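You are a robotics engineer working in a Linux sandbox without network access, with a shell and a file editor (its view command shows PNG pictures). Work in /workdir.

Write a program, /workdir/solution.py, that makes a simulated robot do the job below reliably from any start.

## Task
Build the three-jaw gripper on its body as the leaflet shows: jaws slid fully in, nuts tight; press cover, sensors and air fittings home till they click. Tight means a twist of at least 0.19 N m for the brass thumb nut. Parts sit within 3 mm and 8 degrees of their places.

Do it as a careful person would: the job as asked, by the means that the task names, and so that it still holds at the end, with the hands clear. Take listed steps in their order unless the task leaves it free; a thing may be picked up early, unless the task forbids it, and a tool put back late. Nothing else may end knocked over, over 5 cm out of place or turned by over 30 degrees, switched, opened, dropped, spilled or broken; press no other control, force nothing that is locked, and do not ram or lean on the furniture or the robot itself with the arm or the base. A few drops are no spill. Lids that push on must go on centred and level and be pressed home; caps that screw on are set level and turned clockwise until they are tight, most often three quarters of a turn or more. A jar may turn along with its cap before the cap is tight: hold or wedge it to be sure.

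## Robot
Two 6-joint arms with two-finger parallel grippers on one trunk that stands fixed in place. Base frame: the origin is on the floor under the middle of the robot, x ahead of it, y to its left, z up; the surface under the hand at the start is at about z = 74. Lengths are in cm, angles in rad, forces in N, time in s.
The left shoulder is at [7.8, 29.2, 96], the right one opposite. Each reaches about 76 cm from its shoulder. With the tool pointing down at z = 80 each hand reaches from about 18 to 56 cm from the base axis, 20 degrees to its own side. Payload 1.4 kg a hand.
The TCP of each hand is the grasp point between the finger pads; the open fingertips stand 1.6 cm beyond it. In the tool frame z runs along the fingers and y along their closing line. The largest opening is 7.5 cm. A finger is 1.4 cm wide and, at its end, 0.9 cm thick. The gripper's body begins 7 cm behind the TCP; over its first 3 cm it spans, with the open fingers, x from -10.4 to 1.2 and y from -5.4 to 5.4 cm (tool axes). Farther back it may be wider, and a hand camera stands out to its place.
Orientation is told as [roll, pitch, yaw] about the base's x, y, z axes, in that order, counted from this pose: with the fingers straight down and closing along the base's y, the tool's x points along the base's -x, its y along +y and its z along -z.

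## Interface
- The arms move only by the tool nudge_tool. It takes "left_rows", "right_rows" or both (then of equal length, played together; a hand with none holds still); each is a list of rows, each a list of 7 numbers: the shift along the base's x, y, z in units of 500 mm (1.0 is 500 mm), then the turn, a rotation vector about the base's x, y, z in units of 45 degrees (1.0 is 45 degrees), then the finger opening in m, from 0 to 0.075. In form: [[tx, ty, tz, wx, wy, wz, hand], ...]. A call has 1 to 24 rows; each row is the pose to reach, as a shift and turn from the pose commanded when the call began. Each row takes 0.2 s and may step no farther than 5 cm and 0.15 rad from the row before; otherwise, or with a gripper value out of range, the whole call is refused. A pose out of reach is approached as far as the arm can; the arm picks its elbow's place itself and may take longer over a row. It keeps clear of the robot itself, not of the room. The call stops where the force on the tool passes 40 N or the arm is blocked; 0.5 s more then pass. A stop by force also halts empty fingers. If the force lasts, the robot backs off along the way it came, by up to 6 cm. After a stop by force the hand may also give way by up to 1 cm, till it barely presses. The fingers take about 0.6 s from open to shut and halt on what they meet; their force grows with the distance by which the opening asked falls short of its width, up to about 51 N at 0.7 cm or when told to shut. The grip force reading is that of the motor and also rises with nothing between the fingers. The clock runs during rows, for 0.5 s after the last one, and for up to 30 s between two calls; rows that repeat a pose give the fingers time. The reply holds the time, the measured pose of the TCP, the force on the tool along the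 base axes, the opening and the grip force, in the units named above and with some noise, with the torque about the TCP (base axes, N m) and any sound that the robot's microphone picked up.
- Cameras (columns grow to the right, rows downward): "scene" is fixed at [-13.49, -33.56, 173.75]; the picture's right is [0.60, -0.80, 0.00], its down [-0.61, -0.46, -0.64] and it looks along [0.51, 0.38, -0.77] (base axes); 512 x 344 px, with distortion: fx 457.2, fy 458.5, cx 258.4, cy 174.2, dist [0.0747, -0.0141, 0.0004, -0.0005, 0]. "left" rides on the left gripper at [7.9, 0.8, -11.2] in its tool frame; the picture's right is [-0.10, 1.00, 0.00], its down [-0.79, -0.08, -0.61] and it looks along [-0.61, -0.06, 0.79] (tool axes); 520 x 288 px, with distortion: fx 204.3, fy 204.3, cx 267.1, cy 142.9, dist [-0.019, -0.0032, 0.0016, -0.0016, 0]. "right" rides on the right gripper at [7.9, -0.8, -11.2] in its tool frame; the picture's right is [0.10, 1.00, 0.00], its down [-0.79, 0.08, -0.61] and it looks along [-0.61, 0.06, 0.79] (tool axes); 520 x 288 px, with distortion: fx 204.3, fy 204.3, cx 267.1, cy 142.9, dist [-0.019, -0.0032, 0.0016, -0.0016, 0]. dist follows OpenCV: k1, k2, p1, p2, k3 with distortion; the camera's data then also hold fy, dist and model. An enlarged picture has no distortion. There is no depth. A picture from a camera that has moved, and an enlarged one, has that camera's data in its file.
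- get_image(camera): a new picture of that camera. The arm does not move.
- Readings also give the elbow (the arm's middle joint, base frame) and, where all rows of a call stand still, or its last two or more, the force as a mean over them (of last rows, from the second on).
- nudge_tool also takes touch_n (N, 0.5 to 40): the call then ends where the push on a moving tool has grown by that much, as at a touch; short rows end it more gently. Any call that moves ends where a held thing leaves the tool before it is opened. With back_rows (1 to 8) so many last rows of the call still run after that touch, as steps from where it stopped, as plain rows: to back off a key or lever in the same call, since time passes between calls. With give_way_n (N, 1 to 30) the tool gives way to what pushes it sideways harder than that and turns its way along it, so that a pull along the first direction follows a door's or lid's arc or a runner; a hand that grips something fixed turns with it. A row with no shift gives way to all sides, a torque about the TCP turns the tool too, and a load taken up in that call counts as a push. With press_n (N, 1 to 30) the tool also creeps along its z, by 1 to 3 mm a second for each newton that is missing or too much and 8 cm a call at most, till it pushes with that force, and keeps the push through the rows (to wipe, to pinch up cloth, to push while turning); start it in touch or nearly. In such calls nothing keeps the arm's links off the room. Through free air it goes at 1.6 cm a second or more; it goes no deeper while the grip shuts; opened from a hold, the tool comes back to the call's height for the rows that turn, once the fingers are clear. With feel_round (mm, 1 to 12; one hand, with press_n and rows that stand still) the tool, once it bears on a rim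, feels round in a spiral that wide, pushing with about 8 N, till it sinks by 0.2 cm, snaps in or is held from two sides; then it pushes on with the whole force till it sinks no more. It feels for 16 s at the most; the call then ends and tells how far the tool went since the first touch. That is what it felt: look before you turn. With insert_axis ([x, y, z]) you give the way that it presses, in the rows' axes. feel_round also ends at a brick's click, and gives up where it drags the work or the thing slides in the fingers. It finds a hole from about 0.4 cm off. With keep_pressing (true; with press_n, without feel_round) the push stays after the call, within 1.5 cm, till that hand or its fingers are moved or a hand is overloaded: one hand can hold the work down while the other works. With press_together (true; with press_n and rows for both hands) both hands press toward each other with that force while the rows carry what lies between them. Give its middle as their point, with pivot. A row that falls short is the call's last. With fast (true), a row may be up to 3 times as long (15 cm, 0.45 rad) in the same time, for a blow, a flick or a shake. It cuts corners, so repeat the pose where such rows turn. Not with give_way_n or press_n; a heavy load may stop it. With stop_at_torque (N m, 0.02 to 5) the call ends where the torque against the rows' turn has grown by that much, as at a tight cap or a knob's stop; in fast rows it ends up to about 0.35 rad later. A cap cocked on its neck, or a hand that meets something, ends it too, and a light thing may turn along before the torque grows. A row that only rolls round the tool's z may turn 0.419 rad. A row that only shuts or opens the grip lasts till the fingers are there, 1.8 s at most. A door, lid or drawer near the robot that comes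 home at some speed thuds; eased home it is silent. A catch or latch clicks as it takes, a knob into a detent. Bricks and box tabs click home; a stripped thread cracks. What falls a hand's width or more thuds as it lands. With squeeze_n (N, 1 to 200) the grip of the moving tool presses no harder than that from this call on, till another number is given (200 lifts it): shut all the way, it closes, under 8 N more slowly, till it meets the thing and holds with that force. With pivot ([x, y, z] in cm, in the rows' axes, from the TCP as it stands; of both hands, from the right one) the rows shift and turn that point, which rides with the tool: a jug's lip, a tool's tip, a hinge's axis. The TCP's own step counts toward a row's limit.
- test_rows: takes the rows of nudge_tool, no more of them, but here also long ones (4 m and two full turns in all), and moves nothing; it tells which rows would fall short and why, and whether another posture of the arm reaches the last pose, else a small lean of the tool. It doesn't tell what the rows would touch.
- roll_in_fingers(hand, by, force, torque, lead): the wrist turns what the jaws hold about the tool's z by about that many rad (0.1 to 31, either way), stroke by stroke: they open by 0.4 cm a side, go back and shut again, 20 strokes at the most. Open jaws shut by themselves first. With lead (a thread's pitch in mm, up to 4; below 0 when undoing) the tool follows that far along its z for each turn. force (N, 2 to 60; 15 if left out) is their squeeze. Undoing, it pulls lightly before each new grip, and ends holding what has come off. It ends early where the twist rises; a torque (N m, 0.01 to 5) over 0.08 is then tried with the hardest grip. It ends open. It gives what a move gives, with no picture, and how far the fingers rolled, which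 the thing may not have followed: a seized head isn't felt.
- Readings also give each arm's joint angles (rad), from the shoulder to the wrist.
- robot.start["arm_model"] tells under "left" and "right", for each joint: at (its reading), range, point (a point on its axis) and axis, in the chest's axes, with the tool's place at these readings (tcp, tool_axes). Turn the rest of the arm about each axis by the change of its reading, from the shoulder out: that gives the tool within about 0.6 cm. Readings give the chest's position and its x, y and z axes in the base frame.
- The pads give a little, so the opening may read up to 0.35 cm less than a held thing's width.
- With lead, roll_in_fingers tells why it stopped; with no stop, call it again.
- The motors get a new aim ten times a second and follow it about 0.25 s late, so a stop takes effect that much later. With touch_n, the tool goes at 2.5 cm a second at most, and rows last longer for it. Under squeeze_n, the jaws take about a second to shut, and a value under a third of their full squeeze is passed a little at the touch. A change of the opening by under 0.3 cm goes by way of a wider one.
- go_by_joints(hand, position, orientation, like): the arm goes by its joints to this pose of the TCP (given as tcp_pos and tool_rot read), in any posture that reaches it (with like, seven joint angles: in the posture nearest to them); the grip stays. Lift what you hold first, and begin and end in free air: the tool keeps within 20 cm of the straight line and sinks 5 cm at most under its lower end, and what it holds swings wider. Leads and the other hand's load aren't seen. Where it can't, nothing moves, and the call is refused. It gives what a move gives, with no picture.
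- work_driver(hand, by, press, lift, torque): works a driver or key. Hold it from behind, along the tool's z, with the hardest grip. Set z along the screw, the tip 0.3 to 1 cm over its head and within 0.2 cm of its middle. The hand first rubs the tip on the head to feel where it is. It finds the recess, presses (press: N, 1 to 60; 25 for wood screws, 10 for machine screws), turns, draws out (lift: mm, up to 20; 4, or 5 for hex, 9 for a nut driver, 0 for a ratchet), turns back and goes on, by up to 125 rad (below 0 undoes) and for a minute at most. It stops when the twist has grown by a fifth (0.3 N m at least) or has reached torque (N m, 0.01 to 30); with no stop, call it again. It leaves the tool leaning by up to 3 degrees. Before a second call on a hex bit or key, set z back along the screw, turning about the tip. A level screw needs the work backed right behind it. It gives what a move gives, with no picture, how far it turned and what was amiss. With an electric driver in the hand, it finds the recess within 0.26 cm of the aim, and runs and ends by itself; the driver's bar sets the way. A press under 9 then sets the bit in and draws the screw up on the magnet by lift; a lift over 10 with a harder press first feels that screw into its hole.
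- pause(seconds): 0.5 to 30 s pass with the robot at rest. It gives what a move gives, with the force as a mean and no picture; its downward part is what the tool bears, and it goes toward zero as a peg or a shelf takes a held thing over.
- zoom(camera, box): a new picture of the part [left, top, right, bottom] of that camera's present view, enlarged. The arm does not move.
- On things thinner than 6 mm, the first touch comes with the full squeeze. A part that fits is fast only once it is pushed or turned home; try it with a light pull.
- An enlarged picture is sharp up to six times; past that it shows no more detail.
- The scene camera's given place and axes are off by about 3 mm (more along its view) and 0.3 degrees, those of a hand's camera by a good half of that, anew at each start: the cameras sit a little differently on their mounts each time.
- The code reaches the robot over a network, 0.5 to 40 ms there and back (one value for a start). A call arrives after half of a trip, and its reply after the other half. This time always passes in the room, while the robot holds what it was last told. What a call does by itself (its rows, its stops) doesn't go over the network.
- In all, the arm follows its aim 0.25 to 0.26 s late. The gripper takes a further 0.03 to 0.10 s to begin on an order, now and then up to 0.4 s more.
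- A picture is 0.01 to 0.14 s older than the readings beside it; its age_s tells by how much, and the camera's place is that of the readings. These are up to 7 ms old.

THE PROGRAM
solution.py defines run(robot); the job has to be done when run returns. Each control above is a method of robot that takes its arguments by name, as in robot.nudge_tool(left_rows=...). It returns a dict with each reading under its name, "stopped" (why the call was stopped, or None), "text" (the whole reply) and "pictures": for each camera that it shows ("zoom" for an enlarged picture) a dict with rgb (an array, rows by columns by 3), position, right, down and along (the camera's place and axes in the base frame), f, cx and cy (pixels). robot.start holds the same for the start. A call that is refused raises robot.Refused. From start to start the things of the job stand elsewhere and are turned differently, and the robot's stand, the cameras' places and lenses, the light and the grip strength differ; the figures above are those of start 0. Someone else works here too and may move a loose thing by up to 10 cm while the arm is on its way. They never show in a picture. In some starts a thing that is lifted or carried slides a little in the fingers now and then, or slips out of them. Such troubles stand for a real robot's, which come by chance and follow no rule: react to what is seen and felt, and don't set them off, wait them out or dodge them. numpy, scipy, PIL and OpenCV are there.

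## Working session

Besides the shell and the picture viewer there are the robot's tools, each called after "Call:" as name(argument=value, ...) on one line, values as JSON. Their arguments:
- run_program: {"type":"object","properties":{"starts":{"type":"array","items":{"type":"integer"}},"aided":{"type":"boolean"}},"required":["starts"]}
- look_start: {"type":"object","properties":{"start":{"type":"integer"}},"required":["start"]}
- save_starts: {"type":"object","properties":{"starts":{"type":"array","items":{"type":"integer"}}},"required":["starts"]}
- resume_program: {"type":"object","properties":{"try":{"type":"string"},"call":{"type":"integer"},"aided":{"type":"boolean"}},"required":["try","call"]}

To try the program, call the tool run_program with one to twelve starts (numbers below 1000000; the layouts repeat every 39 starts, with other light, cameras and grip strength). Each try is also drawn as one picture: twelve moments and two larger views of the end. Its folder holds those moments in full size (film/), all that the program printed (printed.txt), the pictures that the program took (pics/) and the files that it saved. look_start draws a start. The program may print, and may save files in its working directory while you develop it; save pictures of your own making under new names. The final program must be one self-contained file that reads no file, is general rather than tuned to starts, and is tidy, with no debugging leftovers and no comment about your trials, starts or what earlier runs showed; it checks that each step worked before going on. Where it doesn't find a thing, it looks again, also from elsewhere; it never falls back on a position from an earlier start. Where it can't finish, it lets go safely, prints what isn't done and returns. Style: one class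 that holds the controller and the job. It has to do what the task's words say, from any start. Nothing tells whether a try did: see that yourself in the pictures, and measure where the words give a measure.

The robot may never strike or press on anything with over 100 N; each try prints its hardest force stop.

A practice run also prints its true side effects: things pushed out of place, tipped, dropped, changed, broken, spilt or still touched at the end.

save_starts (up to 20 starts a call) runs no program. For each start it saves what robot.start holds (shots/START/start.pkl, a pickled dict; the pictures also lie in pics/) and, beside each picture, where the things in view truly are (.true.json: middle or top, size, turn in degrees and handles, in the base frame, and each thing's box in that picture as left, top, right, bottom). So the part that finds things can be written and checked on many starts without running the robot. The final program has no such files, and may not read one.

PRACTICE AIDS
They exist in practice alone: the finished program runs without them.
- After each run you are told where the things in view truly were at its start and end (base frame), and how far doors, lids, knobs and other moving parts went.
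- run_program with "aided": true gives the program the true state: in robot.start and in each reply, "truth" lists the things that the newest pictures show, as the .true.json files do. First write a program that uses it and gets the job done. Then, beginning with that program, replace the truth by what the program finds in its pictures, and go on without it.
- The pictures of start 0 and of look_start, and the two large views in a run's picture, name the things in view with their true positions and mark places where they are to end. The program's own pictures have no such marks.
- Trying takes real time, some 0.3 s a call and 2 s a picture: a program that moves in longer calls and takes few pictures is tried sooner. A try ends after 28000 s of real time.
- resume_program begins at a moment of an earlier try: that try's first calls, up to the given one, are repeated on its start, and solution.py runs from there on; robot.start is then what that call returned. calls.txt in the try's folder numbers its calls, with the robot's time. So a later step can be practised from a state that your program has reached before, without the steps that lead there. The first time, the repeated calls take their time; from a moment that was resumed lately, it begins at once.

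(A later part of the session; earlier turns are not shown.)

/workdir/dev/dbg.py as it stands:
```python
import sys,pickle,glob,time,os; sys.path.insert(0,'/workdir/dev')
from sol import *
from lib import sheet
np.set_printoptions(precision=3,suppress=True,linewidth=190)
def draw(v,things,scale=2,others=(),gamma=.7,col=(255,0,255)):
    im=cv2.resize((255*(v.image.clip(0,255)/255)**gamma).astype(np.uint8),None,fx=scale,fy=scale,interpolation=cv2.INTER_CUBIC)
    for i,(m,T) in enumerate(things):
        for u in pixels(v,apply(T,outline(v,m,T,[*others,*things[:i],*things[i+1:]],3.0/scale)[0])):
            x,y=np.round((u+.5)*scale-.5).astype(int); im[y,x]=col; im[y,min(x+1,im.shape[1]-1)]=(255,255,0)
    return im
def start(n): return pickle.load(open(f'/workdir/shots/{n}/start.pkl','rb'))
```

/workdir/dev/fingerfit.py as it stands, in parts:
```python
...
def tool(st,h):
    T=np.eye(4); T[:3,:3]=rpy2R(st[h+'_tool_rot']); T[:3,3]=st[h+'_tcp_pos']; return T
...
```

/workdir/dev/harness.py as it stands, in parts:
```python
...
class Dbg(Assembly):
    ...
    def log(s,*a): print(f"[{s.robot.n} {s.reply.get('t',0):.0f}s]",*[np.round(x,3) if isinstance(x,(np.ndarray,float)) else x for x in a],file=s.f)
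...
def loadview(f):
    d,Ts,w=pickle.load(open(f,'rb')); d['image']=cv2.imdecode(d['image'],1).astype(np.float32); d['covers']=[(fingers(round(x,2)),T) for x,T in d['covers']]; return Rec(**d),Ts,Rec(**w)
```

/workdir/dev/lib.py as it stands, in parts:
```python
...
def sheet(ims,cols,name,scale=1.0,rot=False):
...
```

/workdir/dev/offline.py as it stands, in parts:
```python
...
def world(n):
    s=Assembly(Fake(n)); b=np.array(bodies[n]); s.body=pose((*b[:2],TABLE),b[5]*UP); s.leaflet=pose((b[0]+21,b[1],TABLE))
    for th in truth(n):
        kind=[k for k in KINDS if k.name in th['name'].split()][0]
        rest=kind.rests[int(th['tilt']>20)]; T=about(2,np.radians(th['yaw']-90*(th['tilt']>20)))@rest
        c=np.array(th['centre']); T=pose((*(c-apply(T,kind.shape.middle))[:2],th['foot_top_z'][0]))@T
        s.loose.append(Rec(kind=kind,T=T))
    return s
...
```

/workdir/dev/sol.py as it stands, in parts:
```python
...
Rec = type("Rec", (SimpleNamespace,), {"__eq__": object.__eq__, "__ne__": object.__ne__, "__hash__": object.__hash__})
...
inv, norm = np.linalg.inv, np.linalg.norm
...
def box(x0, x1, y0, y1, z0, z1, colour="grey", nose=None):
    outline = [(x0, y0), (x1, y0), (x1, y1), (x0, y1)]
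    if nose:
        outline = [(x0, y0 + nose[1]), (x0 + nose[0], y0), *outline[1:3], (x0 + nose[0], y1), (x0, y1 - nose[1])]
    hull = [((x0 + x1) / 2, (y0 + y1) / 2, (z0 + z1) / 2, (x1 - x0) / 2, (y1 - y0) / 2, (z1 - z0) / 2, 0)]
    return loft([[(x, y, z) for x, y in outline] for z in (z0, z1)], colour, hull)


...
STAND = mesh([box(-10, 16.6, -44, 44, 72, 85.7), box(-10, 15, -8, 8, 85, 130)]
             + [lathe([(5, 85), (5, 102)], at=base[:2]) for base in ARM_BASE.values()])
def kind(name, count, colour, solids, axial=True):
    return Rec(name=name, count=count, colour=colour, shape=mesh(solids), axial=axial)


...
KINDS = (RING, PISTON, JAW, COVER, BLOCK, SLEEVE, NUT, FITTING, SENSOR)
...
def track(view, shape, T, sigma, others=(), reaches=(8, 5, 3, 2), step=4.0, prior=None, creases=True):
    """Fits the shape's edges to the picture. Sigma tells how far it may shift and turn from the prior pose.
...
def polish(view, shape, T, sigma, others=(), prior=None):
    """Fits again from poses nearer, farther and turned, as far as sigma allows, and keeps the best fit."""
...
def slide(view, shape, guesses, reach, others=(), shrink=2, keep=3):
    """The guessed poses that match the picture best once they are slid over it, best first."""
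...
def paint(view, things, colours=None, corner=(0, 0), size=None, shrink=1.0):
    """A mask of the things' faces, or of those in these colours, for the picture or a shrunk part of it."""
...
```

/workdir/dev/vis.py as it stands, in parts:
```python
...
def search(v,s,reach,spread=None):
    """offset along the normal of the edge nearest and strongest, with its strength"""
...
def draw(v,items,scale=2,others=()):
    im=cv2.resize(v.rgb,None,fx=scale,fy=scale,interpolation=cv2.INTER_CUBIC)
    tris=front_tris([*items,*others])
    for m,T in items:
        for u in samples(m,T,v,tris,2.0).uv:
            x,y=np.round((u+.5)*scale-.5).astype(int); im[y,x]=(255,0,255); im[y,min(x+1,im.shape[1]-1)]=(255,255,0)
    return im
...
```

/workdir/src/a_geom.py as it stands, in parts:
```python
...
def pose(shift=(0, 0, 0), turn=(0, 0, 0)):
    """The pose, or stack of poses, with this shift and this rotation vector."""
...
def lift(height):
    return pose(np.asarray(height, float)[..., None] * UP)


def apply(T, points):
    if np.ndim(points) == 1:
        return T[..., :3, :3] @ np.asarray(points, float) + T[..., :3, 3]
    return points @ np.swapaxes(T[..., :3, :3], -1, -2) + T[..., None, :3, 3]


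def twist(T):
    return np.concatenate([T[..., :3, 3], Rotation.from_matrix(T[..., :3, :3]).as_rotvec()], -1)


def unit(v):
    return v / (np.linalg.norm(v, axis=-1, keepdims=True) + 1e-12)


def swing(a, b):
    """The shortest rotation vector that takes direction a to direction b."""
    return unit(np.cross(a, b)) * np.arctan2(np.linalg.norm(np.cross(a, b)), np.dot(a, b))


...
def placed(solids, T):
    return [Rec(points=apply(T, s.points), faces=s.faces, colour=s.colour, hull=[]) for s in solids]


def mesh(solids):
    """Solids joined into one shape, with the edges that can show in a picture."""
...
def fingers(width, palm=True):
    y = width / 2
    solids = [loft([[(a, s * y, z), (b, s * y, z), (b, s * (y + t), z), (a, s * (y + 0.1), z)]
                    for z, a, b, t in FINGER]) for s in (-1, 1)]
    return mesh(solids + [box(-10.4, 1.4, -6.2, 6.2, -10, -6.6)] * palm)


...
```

```bash
cd /workdir; cat > dev/t9.py <<'EOF'
from harness import *
out=[]
for f in sorted(glob.glob('/workdir/runs/03[03]_*/v/*_fingers.pkl')):
    d,Ts,w=pickle.load(open(f,'rb')); d['image']=cv2.imdecode(d['image'],1).astype(np.float32); tool=d['covers'][0][1]; v=Rec(**d)
    v.covers=[(mesh([box(-9, 3, -9, 9, -7, -4.2)]), tool)]
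    sig=np.array((0.15, 0.15, 0.15, 0.003, 0.003, 0.003)); r=[]
    for wd in (7.4,7.5,7.6):
        shape=fingers(wd,False)
        starts=[tool]+slide(v,shape,[tool@lift(z) for z in (-.3,0,.3)],24)
        fits=[track(v,shape,T,sig,reaches=(6,4,3,2,2),step=3,prior=tool,creases=False) for T in starts]
        T,s=max(fits,key=lambda f:f[1]); r.append((round(s,2),twist(inv(tool)@T)[:3].round(2)))
    print(f.split('/')[3],f[-15:-12],d['name'][0],*[f'{a} {b}' for a,b in r],[round(f[1],2) for f in fits])
EOF
python3 dev/t9.py
```

```text
030_start0 007 l 0.86 [ 0.36 -0.04 -0.31] 0.87 [ 0.26 -0.05 -0.15] 0.87 [ 0.15 -0.06  0.02] [0.87, 0.86, 0.86, 0.86]
030_start0 015 r 0.54 [-0.19  0.2  -0.03] 0.95 [-0.01  0.03 -0.37] 0.97 [-0.1   0.04 -0.21] [0.96, 0.97, 0.97, 0.97]
030_start0 017 r 0.59 [-0.21  0.21 -0.01] 0.88 [-0.    0.03 -0.37] 0.9 [-0.1   0.04 -0.21] [0.9, 0.9, 0.9, 0.9]
030_start0 019 r 0.6 [-0.2   0.21 -0.02] 0.94 [-0.01  0.03 -0.37] 0.96 [-0.1   0.04 -0.21] [0.48, 0.96, 0.96, 0.96]
030_start0 021 r 0.61 [-0.21  0.21 -0.01] 0.95 [-0.    0.03 -0.37] 0.97 [-0.1   0.04 -0.21] [0.97, 0.97, 0.97, 0.97]
030_start1 007 l 0.96 [ 0.37 -0.04 -0.2 ] 0.95 [ 0.28 -0.05 -0.03] 0.95 [ 0.19 -0.06  0.14] [0.34, 0.95, 0.95, 0.95]
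030_start1 009 l 0.96 [ 0.37 -0.04 -0.2 ] 0.96 [ 0.28 -0.05 -0.03] 0.97 [ 0.19 -0.06  0.14] [0.97, 0.97, 0.97, 0.97]
030_start1 016 r 0.94 [-0.03 -0.12 -0.26] 0.94 [-0.13 -0.11 -0.09] 0.94 [-0.22 -0.11  0.07] [0.94, 0.94, 0.94, 0.94]
030_start12 007 l 0.97 [-0.01 -0.11 -0.03] 0.97 [-0.11 -0.12  0.14] 0.97 [-0.2  -0.13  0.31] [0.55, 0.97, 0.97, 0.55]
030_start12 015 r 0.94 [-0.17 -0.06  0.05] 0.94 [-0.26 -0.05  0.22] 0.57 [-0.05  0.09 -0.14] [0.56, 0.54, 0.57, 0.56]
030_start2 007 l 0.97 [ 0.2   0.11 -0.39] 0.96 [ 0.11  0.11 -0.23] 0.95 [ 0.02  0.1  -0.07] [0.95, 0.95, 0.95, 0.95]
030_start2 015 r 0.89 [ 0.32 -0.04 -0.33] 0.89 [ 0.22 -0.03 -0.16] 0.89 [ 0.13 -0.02  0.01] [0.89, 0.89, 0.89, 0.89]
033_start1 007 l 0.96 [ 0.37 -0.04 -0.2 ] 0.96 [ 0.28 -0.05 -0.03] 0.96 [ 0.19 -0.06  0.14] [0.38, 0.96, 0.96, 0.96]
033_start1 009 l 0.92 [ 0.37 -0.04 -0.2 ] 0.96 [ 0.28 -0.05 -0.03] 0.95 [ 0.19 -0.06  0.14] [0.95, 0.94, 0.94, 0.94]
033_start1 016 r 0.93 [-0.03 -0.12 -0.26] 0.94 [-0.13 -0.11 -0.09] 0.93 [-0.22 -0.11  0.08] [0.54, 0.93, 0.93, 0.93]
033_start13 007 l 0.53 [ 0.05 -0.01  0.11] 0.95 [ 0.23  0.17 -0.26] 0.95 [ 0.14  0.16 -0.1 ] [0.35, 0.95, 0.95, 0.95]
033_start13 009 l 0.54 [ 0.12  0.04 -0.01] 0.95 [ 0.24  0.17 -0.26] 0.95 [ 0.15  0.16 -0.1 ] [0.32, 0.94, 0.95, 0.94]
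033_start13 011 l 0.53 [ 0.03 -0.02  0.14] 0.89 [ 0.23  0.17 -0.26] 0.88 [ 0.14  0.16 -0.1 ] [0.36, 0.88, 0.88, 0.88]
033_start13 013 l 0.59 [0.04 0.31 0.06] 0.94 [ 0.23  0.17 -0.26] 0.92 [ 0.14  0.16 -0.1 ] [0.35, 0.92, 0.91, 0.91]
033_start13 018 r 0.94 [ 0.09 -0.06 -0.4 ] 0.95 [-0.   -0.04 -0.23] 0.96 [-0.1  -0.03 -0.07] [0.96, 0.96, 0.96, 0.96]
033_start26 007 l 0.94 [-0.17 -0.13  0.18] 0.74 [-0.25 -0.15  0.3 ] 0.58 [-0.05  0.04  0.01] [0.58, 0.55, 0.55, 0.55]
033_start26 009 l 0.89 [-0.17 -0.14  0.19] 0.71 [-0.24 -0.16  0.26] 0.53 [-0.23 -0.15 -0.05] [0.52, 0.53, 0.52, 0.53]
033_start26 011 l 0.87 [-0.17 -0.13  0.18] 0.69 [-0.21 -0.17  0.22] 0.54 [-0.09 -0.27  0.01] [0.54, 0.45, 0.54, 0.54]
033_start26 013 l 0.92 [-0.17 -0.14  0.19] 0.91 [-0.26 -0.15  0.36] 0.55 [-0.24 -0.15 -0.04] [0.55, 0.54, 0.54, 0.55]
033_start26 018 r 0.95 [-0.04  0.16  0.06] 0.94 [-0.14  0.18  0.23] 0.64 [-0.17  0.19  0.12] [0.51, 0.64, 0.54, 0.55]
033_start27 006 l 0.8 [ 0.26 -0.3  -0.34] 0.97 [ 0.19 -0.32 -0.25] 0.96 [ 0.1  -0.33 -0.08] [0.2, 0.96, 0.96, 0.96]
033_start27 008 l 0.62 [ 0.23 -0.3  -0.14] 0.94 [ 0.19 -0.32 -0.25] 0.94 [ 0.1  -0.33 -0.09] [0.13, 0.94, 0.94, 0.94]
033_start27 010 l 0.78 [ 0.27 -0.3  -0.34] 0.95 [ 0.19 -0.32 -0.25] 0.95 [ 0.1  -0.33 -0.09] [0.22, 0.95, 0.95, 0.95]
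033_start27 012 l 0.84 [ 0.27 -0.3  -0.35] 0.96 [ 0.19 -0.32 -0.25] 0.97 [ 0.1  -0.33 -0.09] [0.13, 0.97, 0.97, 0.97]
033_start27 017 r 0.98 [ 0.05 -0.15 -0.01] 0.98 [-0.04 -0.14  0.17] 0.97 [-0.14 -0.14  0.34] [0.58, 0.97, 0.82, 0.84]
033_start35 006 l 0.92 [ 0.36  0.21 -0.03] 0.92 [0.27 0.2  0.14] 0.91 [0.18 0.19 0.31] [0.38, 0.91, 0.91, 0.91]
033_start35 008 l 0.93 [ 0.37  0.22 -0.03] 0.94 [0.27 0.21 0.15] 0.93 [0.18 0.2  0.32] [0.35, 0.93, 0.93, 0.93]
033_start35 010 l 0.97 [ 0.36  0.22 -0.04] 0.97 [0.27 0.21 0.14] 0.96 [0.18 0.2  0.31] [0.33, 0.96, 0.96, 0.96]
033_start35 012 l 0.96 [ 0.36  0.22 -0.03] 0.97 [0.27 0.21 0.14] 0.97 [0.18 0.2  0.31] [0.35, 0.97, 0.97, 0.97]
033_start35 017 r 0.95 [ 0.13 -0.11 -0.13] 0.96 [ 0.03 -0.1   0.04] 0.98 [-0.06 -0.09  0.21] [0.98, 0.98, 0.98, 0.98]
033_start38 006 l 0.92 [ 0.03  0.08 -0.2 ] 0.91 [-0.06  0.08 -0.03] 0.93 [-0.15  0.07  0.13] [0.93, 0.93, 0.93, 0.93]
033_start38 014 r 0.94 [ 0.05 -0.13 -0.22] 0.93 [-0.04 -0.12 -0.05] 0.92 [-0.14 -0.11  0.11] [0.92, 0.92, 0.92, 0.92]
033_start4 006 l 0.95 [ 0.15 -0.01 -0.26] 0.96 [ 0.06 -0.03 -0.09] 0.95 [-0.03 -0.04  0.08] [0.95, 0.95, 0.95, 0.95]
033_start4 014 r 0.96 [-0.01 -0.04 -0.09] 0.95 [-0.1  -0.03  0.08] 0.95 [-0.2  -0.02  0.25] [0.95, 0.95, 0.95, 0.66]
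033_start7 006 l 0.98 [ 0.   -0.23 -0.23] 0.96 [-0.09 -0.24 -0.07] 0.96 [-0.18 -0.26  0.1 ] [0.38, 0.96, 0.96, 0.96]
033_start7 008 l 0.95 [ 0.01 -0.23 -0.23] 0.93 [-0.09 -0.24 -0.07] 0.95 [-0.18 -0.25  0.1 ] [0.41, 0.95, 0.95, 0.62]
033_start7 010 l 0.99 [ 0.   -0.23 -0.23] 0.97 [-0.09 -0.24 -0.07] 0.97 [-0.18 -0.26  0.1 ] [0.4, 0.97, 0.97, 0.97]
033_start7 012 l 0.98 [ 0.   -0.23 -0.23] 0.97 [-0.09 -0.24 -0.07] 0.96 [-0.18 -0.26  0.1 ] [0.33, 0.96, 0.96, 0.96]
033_start7 017 r 0.92 [ 0.46 -0.01 -0.29] 0.92 [ 0.37  0.   -0.12] 0.92 [0.28 0.01 0.05] [0.33, 0.92, 0.92, 0.92]
033_start7 019 r 0.89 [ 0.44  0.   -0.25] 0.93 [ 0.36  0.   -0.12] 0.94 [0.27 0.01 0.05] [0.31, 0.94, 0.94, 0.94]
033_start7 021 r 0.96 [ 0.45 -0.01 -0.29] 0.95 [ 0.36  0.   -0.12] 0.96 [0.27 0.01 0.05] [0.31, 0.96, 0.96, 0.96]
033_start7 023 r 0.93 [ 0.46 -0.01 -0.29] 0.94 [ 0.37  0.   -0.12] 0.94 [0.28 0.01 0.04] [0.3, 0.94, 0.93, 0.93]
```

```bash
cd /workdir; cat > dev/t10.py <<'EOF'
from harness import *
import re
K={k.name:k for k in KINDS}
def cases(pat):
  for d in sorted(glob.glob(f'/workdir/runs/{pat}*')):
    L=open(d+'/log.txt').read().splitlines(); last=None; take=None; n=0
    for l in L:
        m=re.search(r'v/(\d+_\w+)',l)
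        if m and m[1].endswith('between'): last=m[1]
        if ' gripped ' in l and last:
            dd,Ts,w=pickle.load(open(f'{d}/v/{last}.pkl','rb')); tool=dd['covers'][0][1]; take=Rec(kind=K[l.split()[3]],T=inv(tool)@Ts[0],tool=tool,world=Ts[0],width=float(l.split()[6])); n=0; last=None
        if m and m[1].endswith('held') and take:
            yield d,m[1],take,n,l; n+=1
if __name__=='__main__':
  R={}
  for d,f,take,n,l in cases('03[03]_'):
    v,Ts,w=loadview(f'{d}/v/{f}.pkl'); tool=v.covers[0][1]; shape=take.kind.shape
    # prior: upright on the table at the take
    up=take.world[:3,2]
    if up[2]<.95: continue
    axis=take.tool[2,:3].copy(); axis[1]=0; axis=unit(axis)
    Hf=inv(tool)@Ts[0]; a=Hf[:3,2]; side=a[1]; tilt=swing(axis,unit(a*(1,0,1)))[1]
    R.setdefault((take.kind.name,min(n,2)),[]).append((side,tilt))
  for k,r in sorted(R.items()):
    r=np.array(r); print(k,len(r),'side med/p50/p90',np.median(r[:,0]).round(3),np.percentile(np.abs(r[:,0]),[50,90]),'tilt',np.median(r[:,1]).round(3),np.percentile(np.abs(r[:,1]),[50,90,100]))
EOF
python3 dev/t10.py
```

```text
('block', 0) 21 side med/p50/p90 -0.004 [0.008 0.019] tilt -0.003 [0.015 0.036 0.077]
('block', 1) 18 side med/p50/p90 -0.0 [0.007 0.019] tilt -0.003 [0.018 0.06  0.15 ]
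('block', 2) 30 side med/p50/p90 0.003 [0.008 0.026] tilt 0.014 [0.033 0.061 0.155]
('cover', 0) 7 side med/p50/p90 -0.0 [0.003 0.006] tilt -0.002 [0.004 0.013 0.014]
('cover', 1) 7 side med/p50/p90 -0.001 [0.003 0.005] tilt -0.001 [0.002 0.015 0.015]
('cover', 2) 11 side med/p50/p90 0.002 [0.002 0.004] tilt -0.002 [0.002 0.014 0.016]
('fitting', 0) 12 side med/p50/p90 0.005 [0.011 0.018] tilt -0.008 [0.008 0.024 0.129]
('fitting', 1) 12 side med/p50/p90 0.003 [0.007 0.016] tilt -0.006 [0.007 0.021 0.127]
('fitting', 2) 14 side med/p50/p90 0.003 [0.006 0.015] tilt -0.006 [0.007 0.016 0.141]
('jaw', 0) 30 side med/p50/p90 -0.004 [0.01  0.028] tilt -0.0 [0.017 0.052 0.122]
('jaw', 1) 28 side med/p50/p90 0.0 [0.009 0.038] tilt 0.003 [0.013 0.033 0.051]
('jaw', 2) 110 side med/p50/p90 0.003 [0.02  0.046] tilt -0.009 [0.014 0.077 1.67 ]
('nut', 0) 19 side med/p50/p90 0.0 [0.007 0.014] tilt 0.006 [0.007 0.015 0.034]
('nut', 1) 19 side med/p50/p90 -0.001 [0.006 0.011] tilt 0.004 [0.008 0.018 0.035]
('nut', 2) 65 side med/p50/p90 -0.002 [0.006 0.013] tilt 0.004 [0.013 0.039 0.052]
('piston', 0) 9 side med/p50/p90 0.005 [0.01  0.022] tilt 0.005 [0.008 0.024 0.032]
('piston', 1) 9 side med/p50/p90 0.007 [0.009 0.024] tilt 0.001 [0.016 0.033 0.051]
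('piston', 2) 9 side med/p50/p90 0.001 [0.008 0.013] tilt 0.003 [0.005 0.017 0.017]
('ring', 0) 11 side med/p50/p90 -0.001 [0.003 0.006] tilt -0.003 [0.004 0.013 0.017]
('ring', 1) 10 side med/p50/p90 -0.002 [0.002 0.007] tilt -0.002 [0.006 0.012 0.014]
('ring', 2) 10 side med/p50/p90 -0.001 [0.002 0.008] tilt -0.001 [0.003 0.012 0.013]
('sensor', 0) 10 side med/p50/p90 -0.01 [0.012 0.027] tilt -0.003 [0.008 0.012 0.02 ]
('sensor', 1) 9 side med/p50/p90 -0.004 [0.007 0.019] tilt -0.0 [0.006 0.012 0.013]
('sensor', 2) 9 side med/p50/p90 -0.004 [0.005 0.016] tilt 0.001 [0.008 0.01  0.01 ]
('sleeve', 0) 19 side med/p50/p90 0.002 [0.004 0.008] tilt -0.007 [0.01  0.014 0.016]
('sleeve', 1) 19 side med/p50/p90 0.002 [0.003 0.007] tilt -0.006 [0.01  0.013 0.018]
('sleeve', 2) 23 side med/p50/p90 0.002 [0.003 0.007] tilt -0.003 [0.005 0.012 0.018]
```

```bash
cd /workdir; cat > dev/t11.py <<'EOF'
from t10 import *
def righted(T, point, axis):
    at = apply(T, point)
    return pose(at) @ pose(turn=swing(T[:3, 2], axis)) @ pose(-at) @ T
R={}; bad=[]
for d,f,take,n,l in cases('03[03]_'):
    if n>3 or take.world[2,2]<.95: continue
    v,Ts,w=loadview(f'{d}/v/{f}.pkl'); tool=v.covers[0][1]; kind=take.kind
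    pinch=np.r_[0,0,apply(inv(take.T),PAD)[2]]
    Hd=inv(take.tool)@righted(take.world,pinch,UP); Hd=righted(Hd,pinch,Hd[:3,2]*(1,0,1)); Hd=pose((0,-apply(Hd,pinch)[1],0))@Hd
    y=Hd[1,:3]; G=pose(pinch,UP*np.arctan2(-y[0],y[1])); shape=mesh(placed(kind.shape.solids,inv(G))); last=tool@Hd@G
    others=[(BODY,w.body)]+[(K[k].shape,T) for k,T in w.built]
    sig=np.array((.15,.15,.15,.005,.008,.08))
    fits=[track(v,shape,T,sig,others,(10,7,4,3,2),prior=last) for T in [last]+slide(v,shape,[last],60,others)]
    T,s=polish(v,shape,max(fits,key=lambda f:f[1])[0],sig,others,last)
    sig2=np.array((.3,.15,.3,.005,.15,.1))
    T2,s2=polish(v,shape,T,sig2,others)
    old=float(l.split()[3]); e=twist(inv(last)@T); e2=twist(inv(last)@T2)
    R.setdefault(kind.name,[]).append(np.r_[s,s2-s,old-s,np.abs(e),abs(e2[4])])
    if s2-s>.06 or old-s>.08: print(d[-11:],f,kind.name,n,np.round([s,s2,old],2),e,e2[4].round(3)); bad+=[draw(v,[(shape,T)],1),draw(v,[(shape,T2)],1)]
for k,r in R.items(): r=np.array(r); print(k,len(r),'p50',np.percentile(r,50,0),'\n      p95',np.percentile(r,95,0))
bad and sheet(bad[:16],4,'/workdir/tmp/m.png',1)
EOF
time python3 dev/t11.py
```

```text
/030_start0 573_held sensor 0 [0.53 0.72 0.72] [-0.009  0.054  0.012  0.009  0.001 -0.016] 0.012
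/030_start0 574_held sensor 1 [0.56 0.72 0.74] [-0.012  0.041  0.009  0.007  0.005  0.013] 0.003
/030_start0 576_held sensor 2 [0.63 0.73 0.73] [-0.023  0.054  0.024  0.011  0.002  0.006] 0.011
/030_start1 224_held block 1 [0.55 0.62 0.62] [ 0.134 -0.02  -0.11  -0.002  0.    -0.019] 0.04
/030_start1 332_held nut 1 [0.63 0.7  0.71] [-0.06   0.012  0.07   0.003 -0.002  0.005] 0.004
030_start12 141_held jaw 3 [0.72 0.79 0.78] [ 0.051 -0.048 -0.068  0.002  0.002  0.001] -0.014
030_start12 221_held block 1 [0.65 0.76 0.75] [ 0.044  0.001 -0.161 -0.001 -0.009 -0.   ] -0.07
030_start12 224_held block 2 [0.64 0.77 0.77] [ 0.008 -0.    -0.106 -0.002 -0.014  0.001] -0.073
030_start12 287_held nut 2 [0.65 0.71 0.68] [ 0.014  0.005 -0.116  0.     0.009  0.002] 0.016
030_start12 290_held nut 3 [0.6  0.7  0.68] [ 0.042  0.005 -0.142 -0.     0.012 -0.004] 0.032
030_start12 341_held nut 0 [0.57 0.67 0.66] [ 0.147  0.02  -0.13  -0.001  0.013 -0.002] 0.029
030_start12 342_held nut 1 [0.57 0.64 0.65] [ 0.166  0.022 -0.15  -0.     0.014 -0.016] 0.032
030_start12 345_held nut 2 [0.54 0.65 0.65] [ 0.174  0.018 -0.154 -0.     0.014  0.   ] 0.034
030_start12 348_held nut 3 [0.52 0.71 0.67] [ 0.177  0.023 -0.159 -0.     0.014 -0.04 ] 0.038
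/030_start2 194_held block 1 [0.49 0.48 0.77] [ 0.423  0.02   0.799  0.    -0.003 -0.002] -0.015
/030_start2 197_held block 2 [0.55 0.54 0.79] [ 0.602  0.003  0.595  0.001  0.    -0.012] -0.001
/030_start2 543_held fitting 1 [0.69 0.76 0.76] [-0.041 -0.002  0.038  0.008  0.001  0.03 ] -0.007
/033_start1 141_held jaw 0 [0.67 0.7  0.75] [-0.035 -0.054  0.052 -0.001 -0.004  0.026] -0.005
033_start13 073_held sensor 0 [0.56 0.76 0.77] [-0.199  0.118  0.03  -0.003  0.003  0.007] -0.026
033_start13 109_held jaw 1 [0.43 0.44 0.65] [ 0.065  0.242 -0.051  0.003 -0.002 -0.072] -0.011
033_start26 142_held jaw 0 [0.59 0.68 0.72] [-0.024 -0.135 -0.027  0.002 -0.002 -0.002] 0.06
033_start38 124_held jaw 3 [0.31 0.35 0.47] [ 0.059  0.042 -0.032 -0.     0.     0.047] 0.025
/033_start7 367_held fitting 1 [0.72 0.78 0.77] [-0.002 -0.227  0.003  0.008 -0.012  0.014] -0.025
/033_start7 378_held fitting 1 [0.55 0.62 0.56] [-0.013 -0.242  0.02   0.     0.001 -0.024] 0.022
/033_start7 397_held sensor 0 [0.63 0.78 0.78] [ 0.022 -0.218 -0.013  0.006 -0.004 -0.006] -0.008
/033_start7 398_held sensor 1 [0.71 0.8  0.79] [ 0.033 -0.23  -0.036  0.011 -0.006 -0.005] -0.011
/033_start7 400_held sensor 2 [0.71 0.78 0.77] [ 0.031 -0.233 -0.024  0.008 -0.004 -0.025] -0.006
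ring 31 p50 [0.665 0.001 0.002 0.009 0.006 0.007 0.002 0.003 0.02  0.004] 
      p95 [0.721 0.017 0.016 0.059 0.323 0.031 0.004 0.012 0.069 0.013]
piston 27 p50 [0.673 0.    0.003 0.038 0.013 0.043 0.002 0.004 0.011 0.007] 
      p95 [0.707 0.018 0.027 0.092 0.258 0.172 0.005 0.011 0.048 0.027]
jaw 114 p50 [0.705 0.002 0.008 0.044 0.038 0.041 0.001 0.002 0.012 0.008] 
      p95 [0.794 0.038 0.076 0.148 0.237 0.122 0.004 0.007 0.052 0.035]
cover 22 p50 [ 0.666 -0.     0.004  0.007  0.007  0.005  0.002  0.003  0.023  0.003] 
      p95 [0.78  0.01  0.014 0.028 0.245 0.015 0.004 0.013 0.085 0.015]
block 62 p50 [0.678 0.002 0.006 0.119 0.013 0.08  0.001 0.006 0.014 0.013] 
      p95 [0.801 0.058 0.096 0.23  0.267 0.242 0.005 0.019 0.03  0.04 ]
sleeve 59 p50 [ 0.804 -0.001 -0.     0.009  0.004  0.011  0.002  0.009  0.018  0.01 ] 
      p95 [0.877 0.005 0.005 0.059 0.24  0.036 0.007 0.014 0.06  0.015]
nut 76 p50 [0.668 0.009 0.016 0.056 0.013 0.03  0.002 0.005 0.015 0.008] 
      p95 [0.785 0.083 0.084 0.136 0.245 0.156 0.005 0.014 0.053 0.03 ]
fitting 37 p50 [0.71  0.003 0.007 0.013 0.004 0.015 0.005 0.004 0.011 0.006] 
      p95 [0.834 0.063 0.059 0.042 0.242 0.068 0.011 0.012 0.031 0.023]
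sensor 28 p50 [0.633 0.003 0.004 0.03  0.011 0.026 0.005 0.003 0.007 0.006] 
      p95 [0.749 0.181 0.183 0.098 0.226 0.052 0.011 0.006 0.022 0.013]
real	4m3.798s
user	6m42.105s
sys	0m50.462s
```

View /workdir/tmp/m.png

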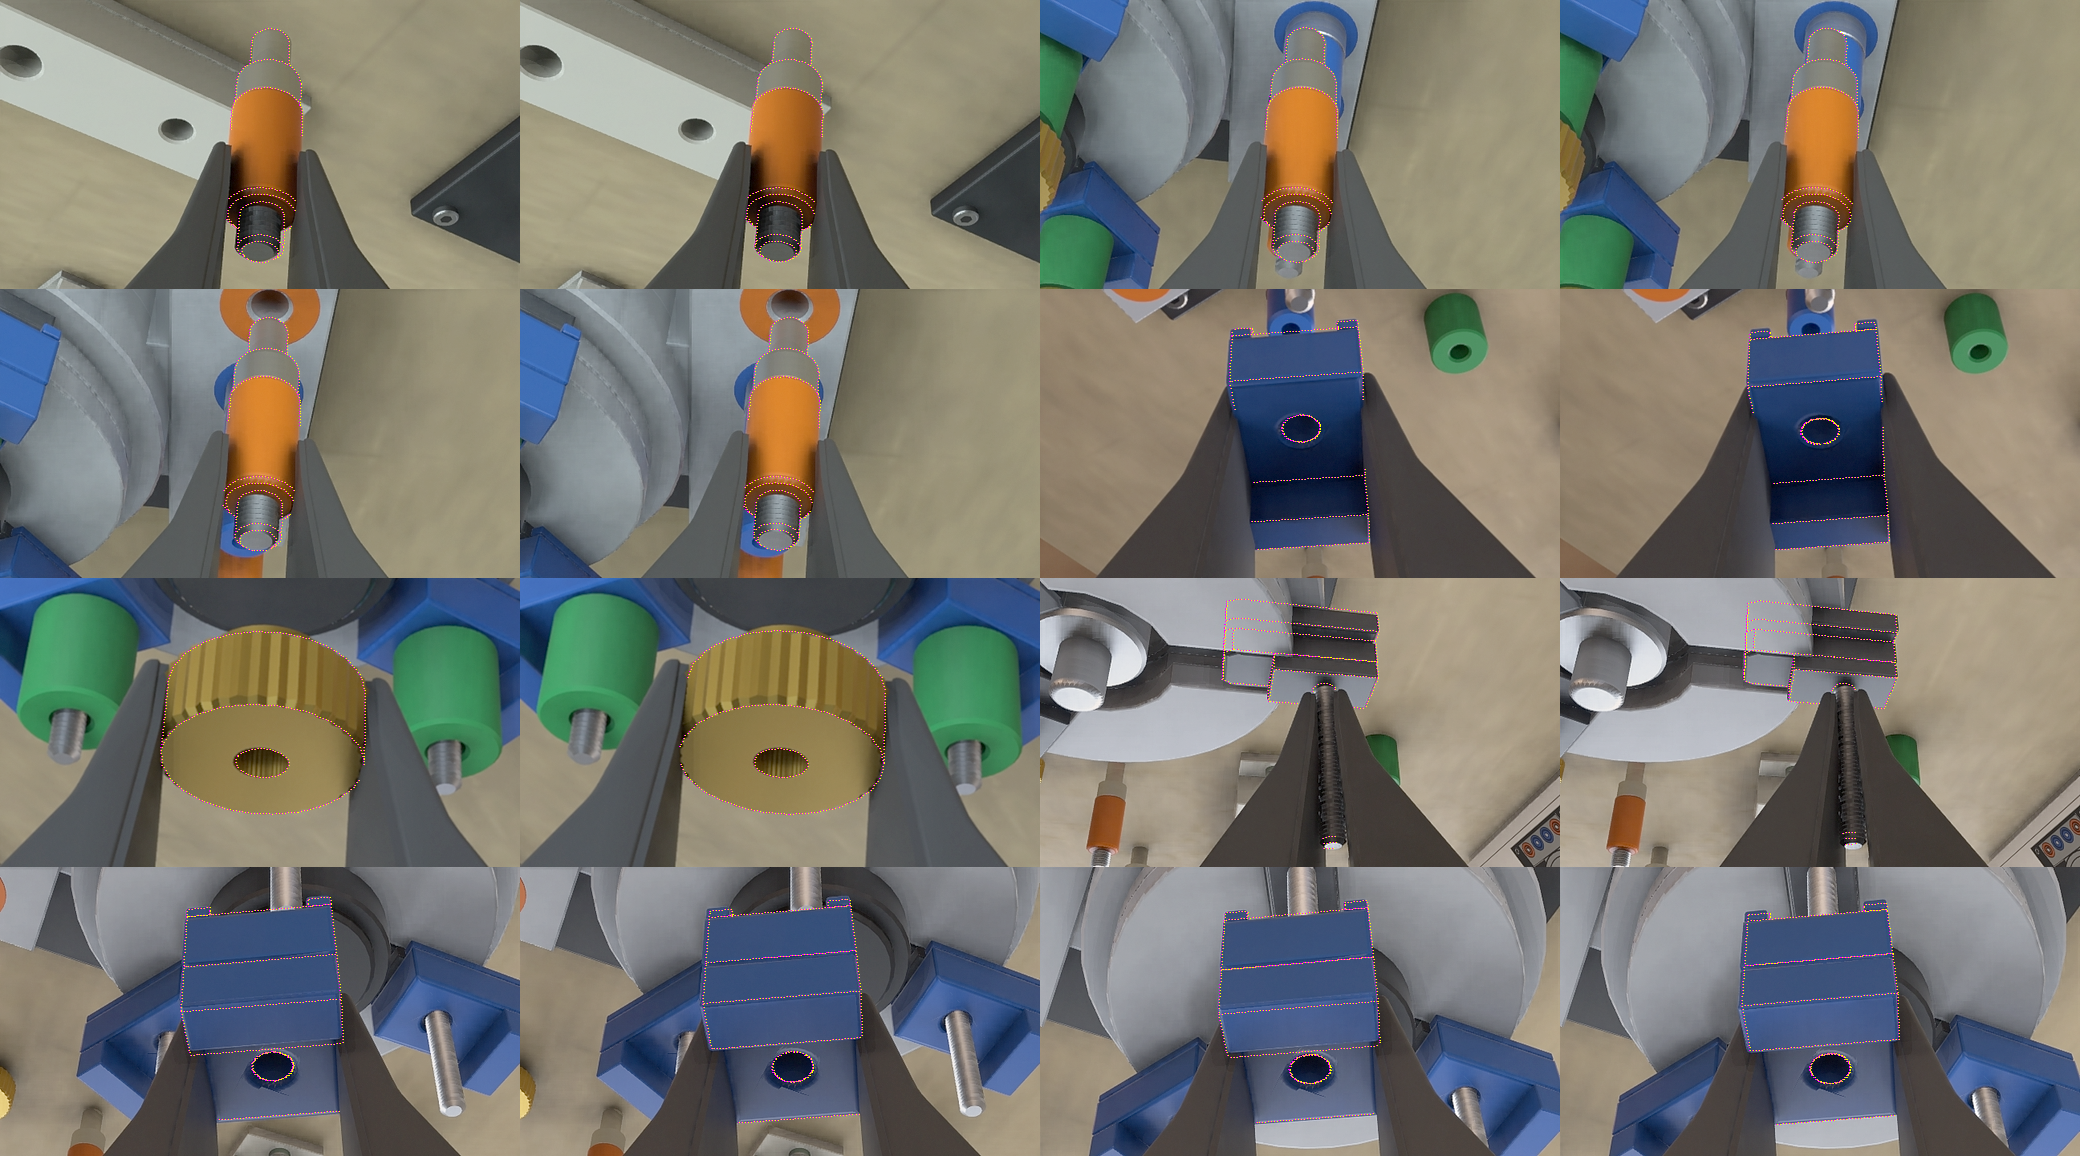

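```bash
cd /workdir; for r in 033_start1 033_start26; do echo == $r; grep -n "nose\|land\|gripped jaw\|TROUBLE\|push" runs/$r/log.txt | cut -c1-140 | sed 's/^[0-9]*://' | head -75; done
```

```text
== 033_start1
[159 280s] gripped jaw left 0.46 0.6 pitch 13.383
[169 298s] land [-0.002 -0.06  -0.318]
[172 300s] nose [ 3.548 -0.092 -0.504] [-0.021 -0.025 -0.009]
[181 312s] land [-0.016 -0.15  -0.306]
[182 314s] land [-0.1   -0.034 -0.274]
[185 316s] nose [ 3.667 -0.238 -0.499] [-0.013 -0.038 -0.003]
[194 328s] land [ 0.005 -0.142 -0.262]
[195 330s] land [-0.18  -0.083 -0.268]
[198 332s] nose [ 3.524 -0.151 -0.135] [-0.001 -0.037 -0.007]
[207 345s] land [-0.092 -0.179 -0.268]
[208 346s] land [ 0.108 -0.145 -0.327]
[209 348s] land [-0.106  0.095 -0.201]
[212 351s] nose [ 2.445  0.002 -0.129] [ 0.    -0.039  0.002]
[213 353s] push [ 0.851 -0.07  -0.18 ] [-0.007 -0.011  0.001]
[214 357s] push [-0.069 -0.086 -0.112] [-0.009 -0.009  0.003]
[233 384s] gripped jaw left 0.47 0.6 pitch 5.363
[242 396s] land [ 0.026 -0.095 -0.244]
[245 398s] nose [ 1.849  0.123 -0.105] [ 0.004  0.025 -0.002]
[246 401s] push [-0.24   0.106 -0.137] [ 0.006  0.02  -0.004]
[247 404s] push [-0.314  0.082 -0.094] [ 0.005  0.008 -0.003]
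[263 428s] gripped jaw left 0.46 0.6 pitch 24.795
[273 448s] land [-0.138  0.123 -0.219]
[274 450s] land [-0.087 -0.137 -0.214]
[275 452s] land [ 0.438  0.002 -0.353]
[276 454s] land [-0.254 -0.016 -0.228]
[277 456s] land [ 0.061  0.226 -0.269]
[278 458s] land [-0.11  -0.06  -0.237]
[281 460s] nose [ 3.347 -0.028  0.006] [-0.013 -0.02   0.002]
[290 475s] land [ 0.139  0.202 -0.14 ]
[291 477s] land [-0.183  0.044 -0.111]
[294 479s] nose [3.35  0.059 0.094] [-0.021 -0.01  -0.007]
[303 494s] land [-0.031  0.116 -0.236]
[304 496s] land [ 0.013  0.016 -0.224]
[307 498s] nose [3.343 0.153 0.038] [-0.023 -0.006 -0.01 ]
[316 513s] land [-0.367  0.196 -0.358]
[317 515s] land [ 0.251 -0.135 -0.278]
[318 517s] land [ 0.133  0.195 -0.366]
[319 519s] land [ 0.153 -0.181 -0.518]
[320 521s] land [-0.17   0.155 -0.371]
[321 523s] land [-0.171 -0.073 -0.283]
[324 525s] nose [ 3.144 -0.114 -0.285] [ 0.009 -0.01   0.003]
[329 532s] TROUBLE the jaw does not enter its slot
[349 565s] gripped jaw left 0.47 0.6 pitch 16.912
[358 579s] land [ 0.199  0.009 -0.092]
[361 582s] nose [ 3.475 -0.175 -0.249] [-0.012 -0.02  -0.003]
[370 596s] land [-0.215 -0.05  -0.365]
[371 598s] land [ 0.164  0.094 -0.195]
[374 600s] nose [ 3.48  -0.041 -0.224] [-0.008 -0.029  0.001]
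[383 614s] land [-0.073  0.104 -0.224]
[384 616s] land [-0.045 -0.217 -0.311]
[385 618s] land [-0.012  0.137 -0.358]
[386 620s] land [-0.137 -0.195 -0.186]
[387 622s] land [ 0.022  0.161 -0.354]
[388 624s] land [ 0.084 -0.099 -0.13 ]
[391 626s] nose [ 3.52  -0.124 -0.197] [-0.01  -0.028 -0.004]
[400 639s] land [ 0.024  0.007 -0.213]
[403 642s] nose [ 3.486 -0.032 -0.213] [-0.003 -0.023 -0.002]
[408 648s] TROUBLE the jaw does not enter its slot
[429 685s] gripped jaw left 0.44 0.6 pitch 17.516
[438 698s] land [ 0.068  0.026 -0.275]
[441 700s] nose [ 2.531 -0.371 -0.406] [ 0.002 -0.014  0.007]
[442 703s] push [ 1.554 -0.404 -0.301] [-0.004 -0.019 -0.001]
[443 704s] push [ 0.564 -0.397 -0.31 ] [-0.004 -0.022  0.002]
[444 707s] push [ 0.256 -0.34  -0.402] [-0.    -0.011  0.   ]
[445 710s] push [ 0.231 -0.349 -0.391] [ 0.    -0.01  -0.003]
[446 712s] push [ 0.171 -0.348 -0.38 ] [ 0.    -0.01  -0.004]
[447 715s] push [ 0.135 -0.314 -0.377] [ 0.003 -0.008 -0.003]
[448 718s] push [ 0.114 -0.315 -0.397] [ 0.003 -0.008 -0.005]
[449 721s] push [ 0.07  -0.303 -0.395] [ 0.004 -0.007 -0.005]
[460 737s] gripped jaw left 0.46 0.6 pitch 18.174
[462 742s] push [-0.13  -0.183 -0.062] [-0.006  0.005 -0.002]
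[1037 1814s] push [-0.53   0.009  0.063] [ 0.001  0.015 -0.004]
== 033_start26
[146 234s] gripped jaw right 0.46 0.6 pitch 36.684
[155 249s] land [ 0.404 -0.307 -0.718]
[156 250s] land [-0.064  0.072 -0.179]
[159 253s] nose [3.589 0.033 0.081] [ 0.012 -0.036 -0.023]
[168 266s] land [ 0.366 -0.006 -0.169]
[169 268s] land [-0.222  0.198 -0.122]
[170 270s] land [ 0.001  0.191 -0.098]
[171 272s] land [ 0.119 -0.305 -0.135]
[172 273s] land [ 0.001  0.157 -0.12 ]
[173 275s] land [-0.153 -0.018 -0.105]
[176 278s] nose [ 1.867 -0.187  0.228] [-0.005  0.129  0.034]
[177 281s] push [ 0.7   -0.181 -0.013] [-0.015  0.004 -0.   ]
[178 284s] push [ 0.643 -0.185  0.03 ] [-0.02  -0.005 -0.007]
[179 286s] push [ 0.626 -0.191  0.021] [-0.019 -0.006 -0.01 ]
[180 289s] push [ 0.61  -0.184  0.028] [-0.02  -0.006 -0.007]
[181 292s] push [ 0.585 -0.182  0.031] [-0.019 -0.006 -0.008]
[182 295s] push [ 0.561 -0.185  0.001] [-0.02  -0.005 -0.009]
[183 297s] push [ 0.539 -0.181  0.003] [-0.018 -0.006 -0.01 ]
[184 300s] push [ 0.519 -0.184  0.001] [-0.019 -0.007 -0.008]
[195 316s] gripped jaw right 0.47 0.6 pitch 20.287
[197 321s] push [-0.147 -0.117  0.01 ] [-0.     0.003  0.008]
[212 342s] gripped jaw right 0.44 0.6 pitch 42.574
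[221 354s] land [ 0.056 -0.255 -0.33 ]
[222 356s] land [-0.053  0.027 -0.32 ]
[225 358s] nose [ 3.848  0.045 -0.257] [-0.008 -0.049 -0.008]
[234 372s] land [ 0.035 -0.373 -0.329]
[235 374s] land [-0.004 -0.001 -0.33 ]
[238 376s] nose [ 3.928 -0.086 -0.006] [ 0.003 -0.071 -0.052]
[247 390s] land [-0.054 -0.269 -0.191]
[248 391s] land [-0.041  0.052 -0.19 ]
[251 394s] nose [ 4.127  0.577 -0.308] [ 0.081 -0.084 -0.077]
[260 408s] land [ 0.04  -0.275 -0.351]
[261 410s] land [-0.047  0.035 -0.349]
[264 412s] nose [ 3.926  0.197 -0.232] [ 0.062 -0.051 -0.012]
[269 418s] TROUBLE the jaw does not enter its slot
[287 447s] gripped jaw right 0.45 0.6 pitch 23.43
[296 460s] land [-0.054  0.149 -0.113]
[297 462s] land [-0.024 -0.141 -0.079]
[298 464s] land [-0.057  0.008 -0.087]
[301 466s] nose [ 1.84  -0.049  0.006] [-0.009  0.025 -0.008]
[302 470s] push [-0.177 -0.091  0.028] [-0.004  0.015 -0.007]
[303 472s] push [-0.255 -0.08  -0.011] [-0.001  0.006 -0.004]
[321 520s] gripped jaw left 0.44 0.6 pitch 57.145
[334 546s] TROUBLE the jaw is no longer where it was
[376 617s] TROUBLE no jaw is found that can be gripped
[421 694s] TROUBLE no jaw is found that can be gripped
[468 783s] TROUBLE no jaw is found that can be gripped
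[534 900s] TROUBLE no jaw is found that can be gripped
[579 972s] TROUBLE no jaw is found that can be gripped
[634 1053s] TROUBLE no jaw is found that can be gripped
[672 1110s] TROUBLE no jaw is found that can be gripped
[717 1173s] TROUBLE no jaw is found that can be gripped
[770 1265s] TROUBLE no jaw is found that can be gripped
[831 1375s] TROUBLE no jaw is found that can be gripped
[876 1451s] TROUBLE no jaw is found that can be gripped
[930 1540s] TROUBLE no jaw is found that can be gripped
```

```bash
cd /workdir; cat > dev/t12.py <<'EOF'
from harness import *
out=[]
for d in sorted(glob.glob('/workdir/runs/033_*')):
  best=[]
  for f in sorted(glob.glob(d+'/v/*_scan.pkl')):
    v,Ts,w=loadview(f); m=paint(v,[(STAND,np.eye(4))])&~paint(v,v.covers); best.append((m.mean(),f))
  best.sort(reverse=True)
  for m,f in best[:1]+best[3:4]:
    if m>.03:
        v,Ts,w=loadview(f); print(f[14:],round(m,2),v.T[:3,3]); out.append(draw(v,[(STAND,np.eye(4))],1,gamma=.5))
sheet(out[:12],3,'/workdir/tmp/m.png',1)
EOF
python3 dev/t12.py; grep -n "reach\|TROUBLE" runs/033_start27/log.txt | head -20 | cut -c1-150
```

```text
033_start1/v/190_scan.pkl 0.3 [29.812  8.214 92.484]
033_start1/v/212_scan.pkl 0.28 [29.898 27.11  90.361]
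033_start13/v/076_scan.pkl 0.34 [38.125 10.063 86.983]
033_start26/v/143_scan.pkl 0.32 [30.388 17.35  82.837]
033_start26/v/252_scan.pkl 0.18 [ 22.864  20.088 105.105]
033_start27/v/110_scan.pkl 0.49 [30.955  6.446 83.537]
033_start27/v/097_scan.pkl 0.35 [ 19.738  -0.8   101.423]
033_start35/v/072_scan.pkl 0.32 [ 24.881  22.798 104.9  ]
033_start35/v/029_scan.pkl 0.28 [ 20.745 -15.275 104.725]
033_start38/v/051_scan.pkl 0.3 [ 24.871 -22.662 104.854]
033_start38/v/137_scan.pkl 0.28 [ 23.973 -14.036  83.597]
033_start4/v/051_scan.pkl 0.31 [ 20.662  15.031 104.392]
033_start4/v/062_scan.pkl 0.15 [ 25.964  35.493 105.178]
033_start7/v/140_scan.pkl 0.39 [28.738 29.036 91.856]
033_start7/v/362_scan.pkl 0.34 [24.092  2.662 91.672]
87:[103 195s] reach [-0.111  0.023 -0.183]
109:[131 255s] reach [ 0.151 -0.066  1.777]
110:[132 258s] reach [0.099 0.025 1.77 ]
111:[133 261s] reach [-0.081  0.149  1.512]
112:[133 261s] TROUBLE the left hand does not get to its place
128:[155 299s] reach [0.052 0.106 1.515]
129:[156 302s] reach [0.042 0.153 1.636]
130:[157 304s] reach [0.09  0.154 1.678]
131:[157 304s] TROUBLE the left hand does not get to its place
```

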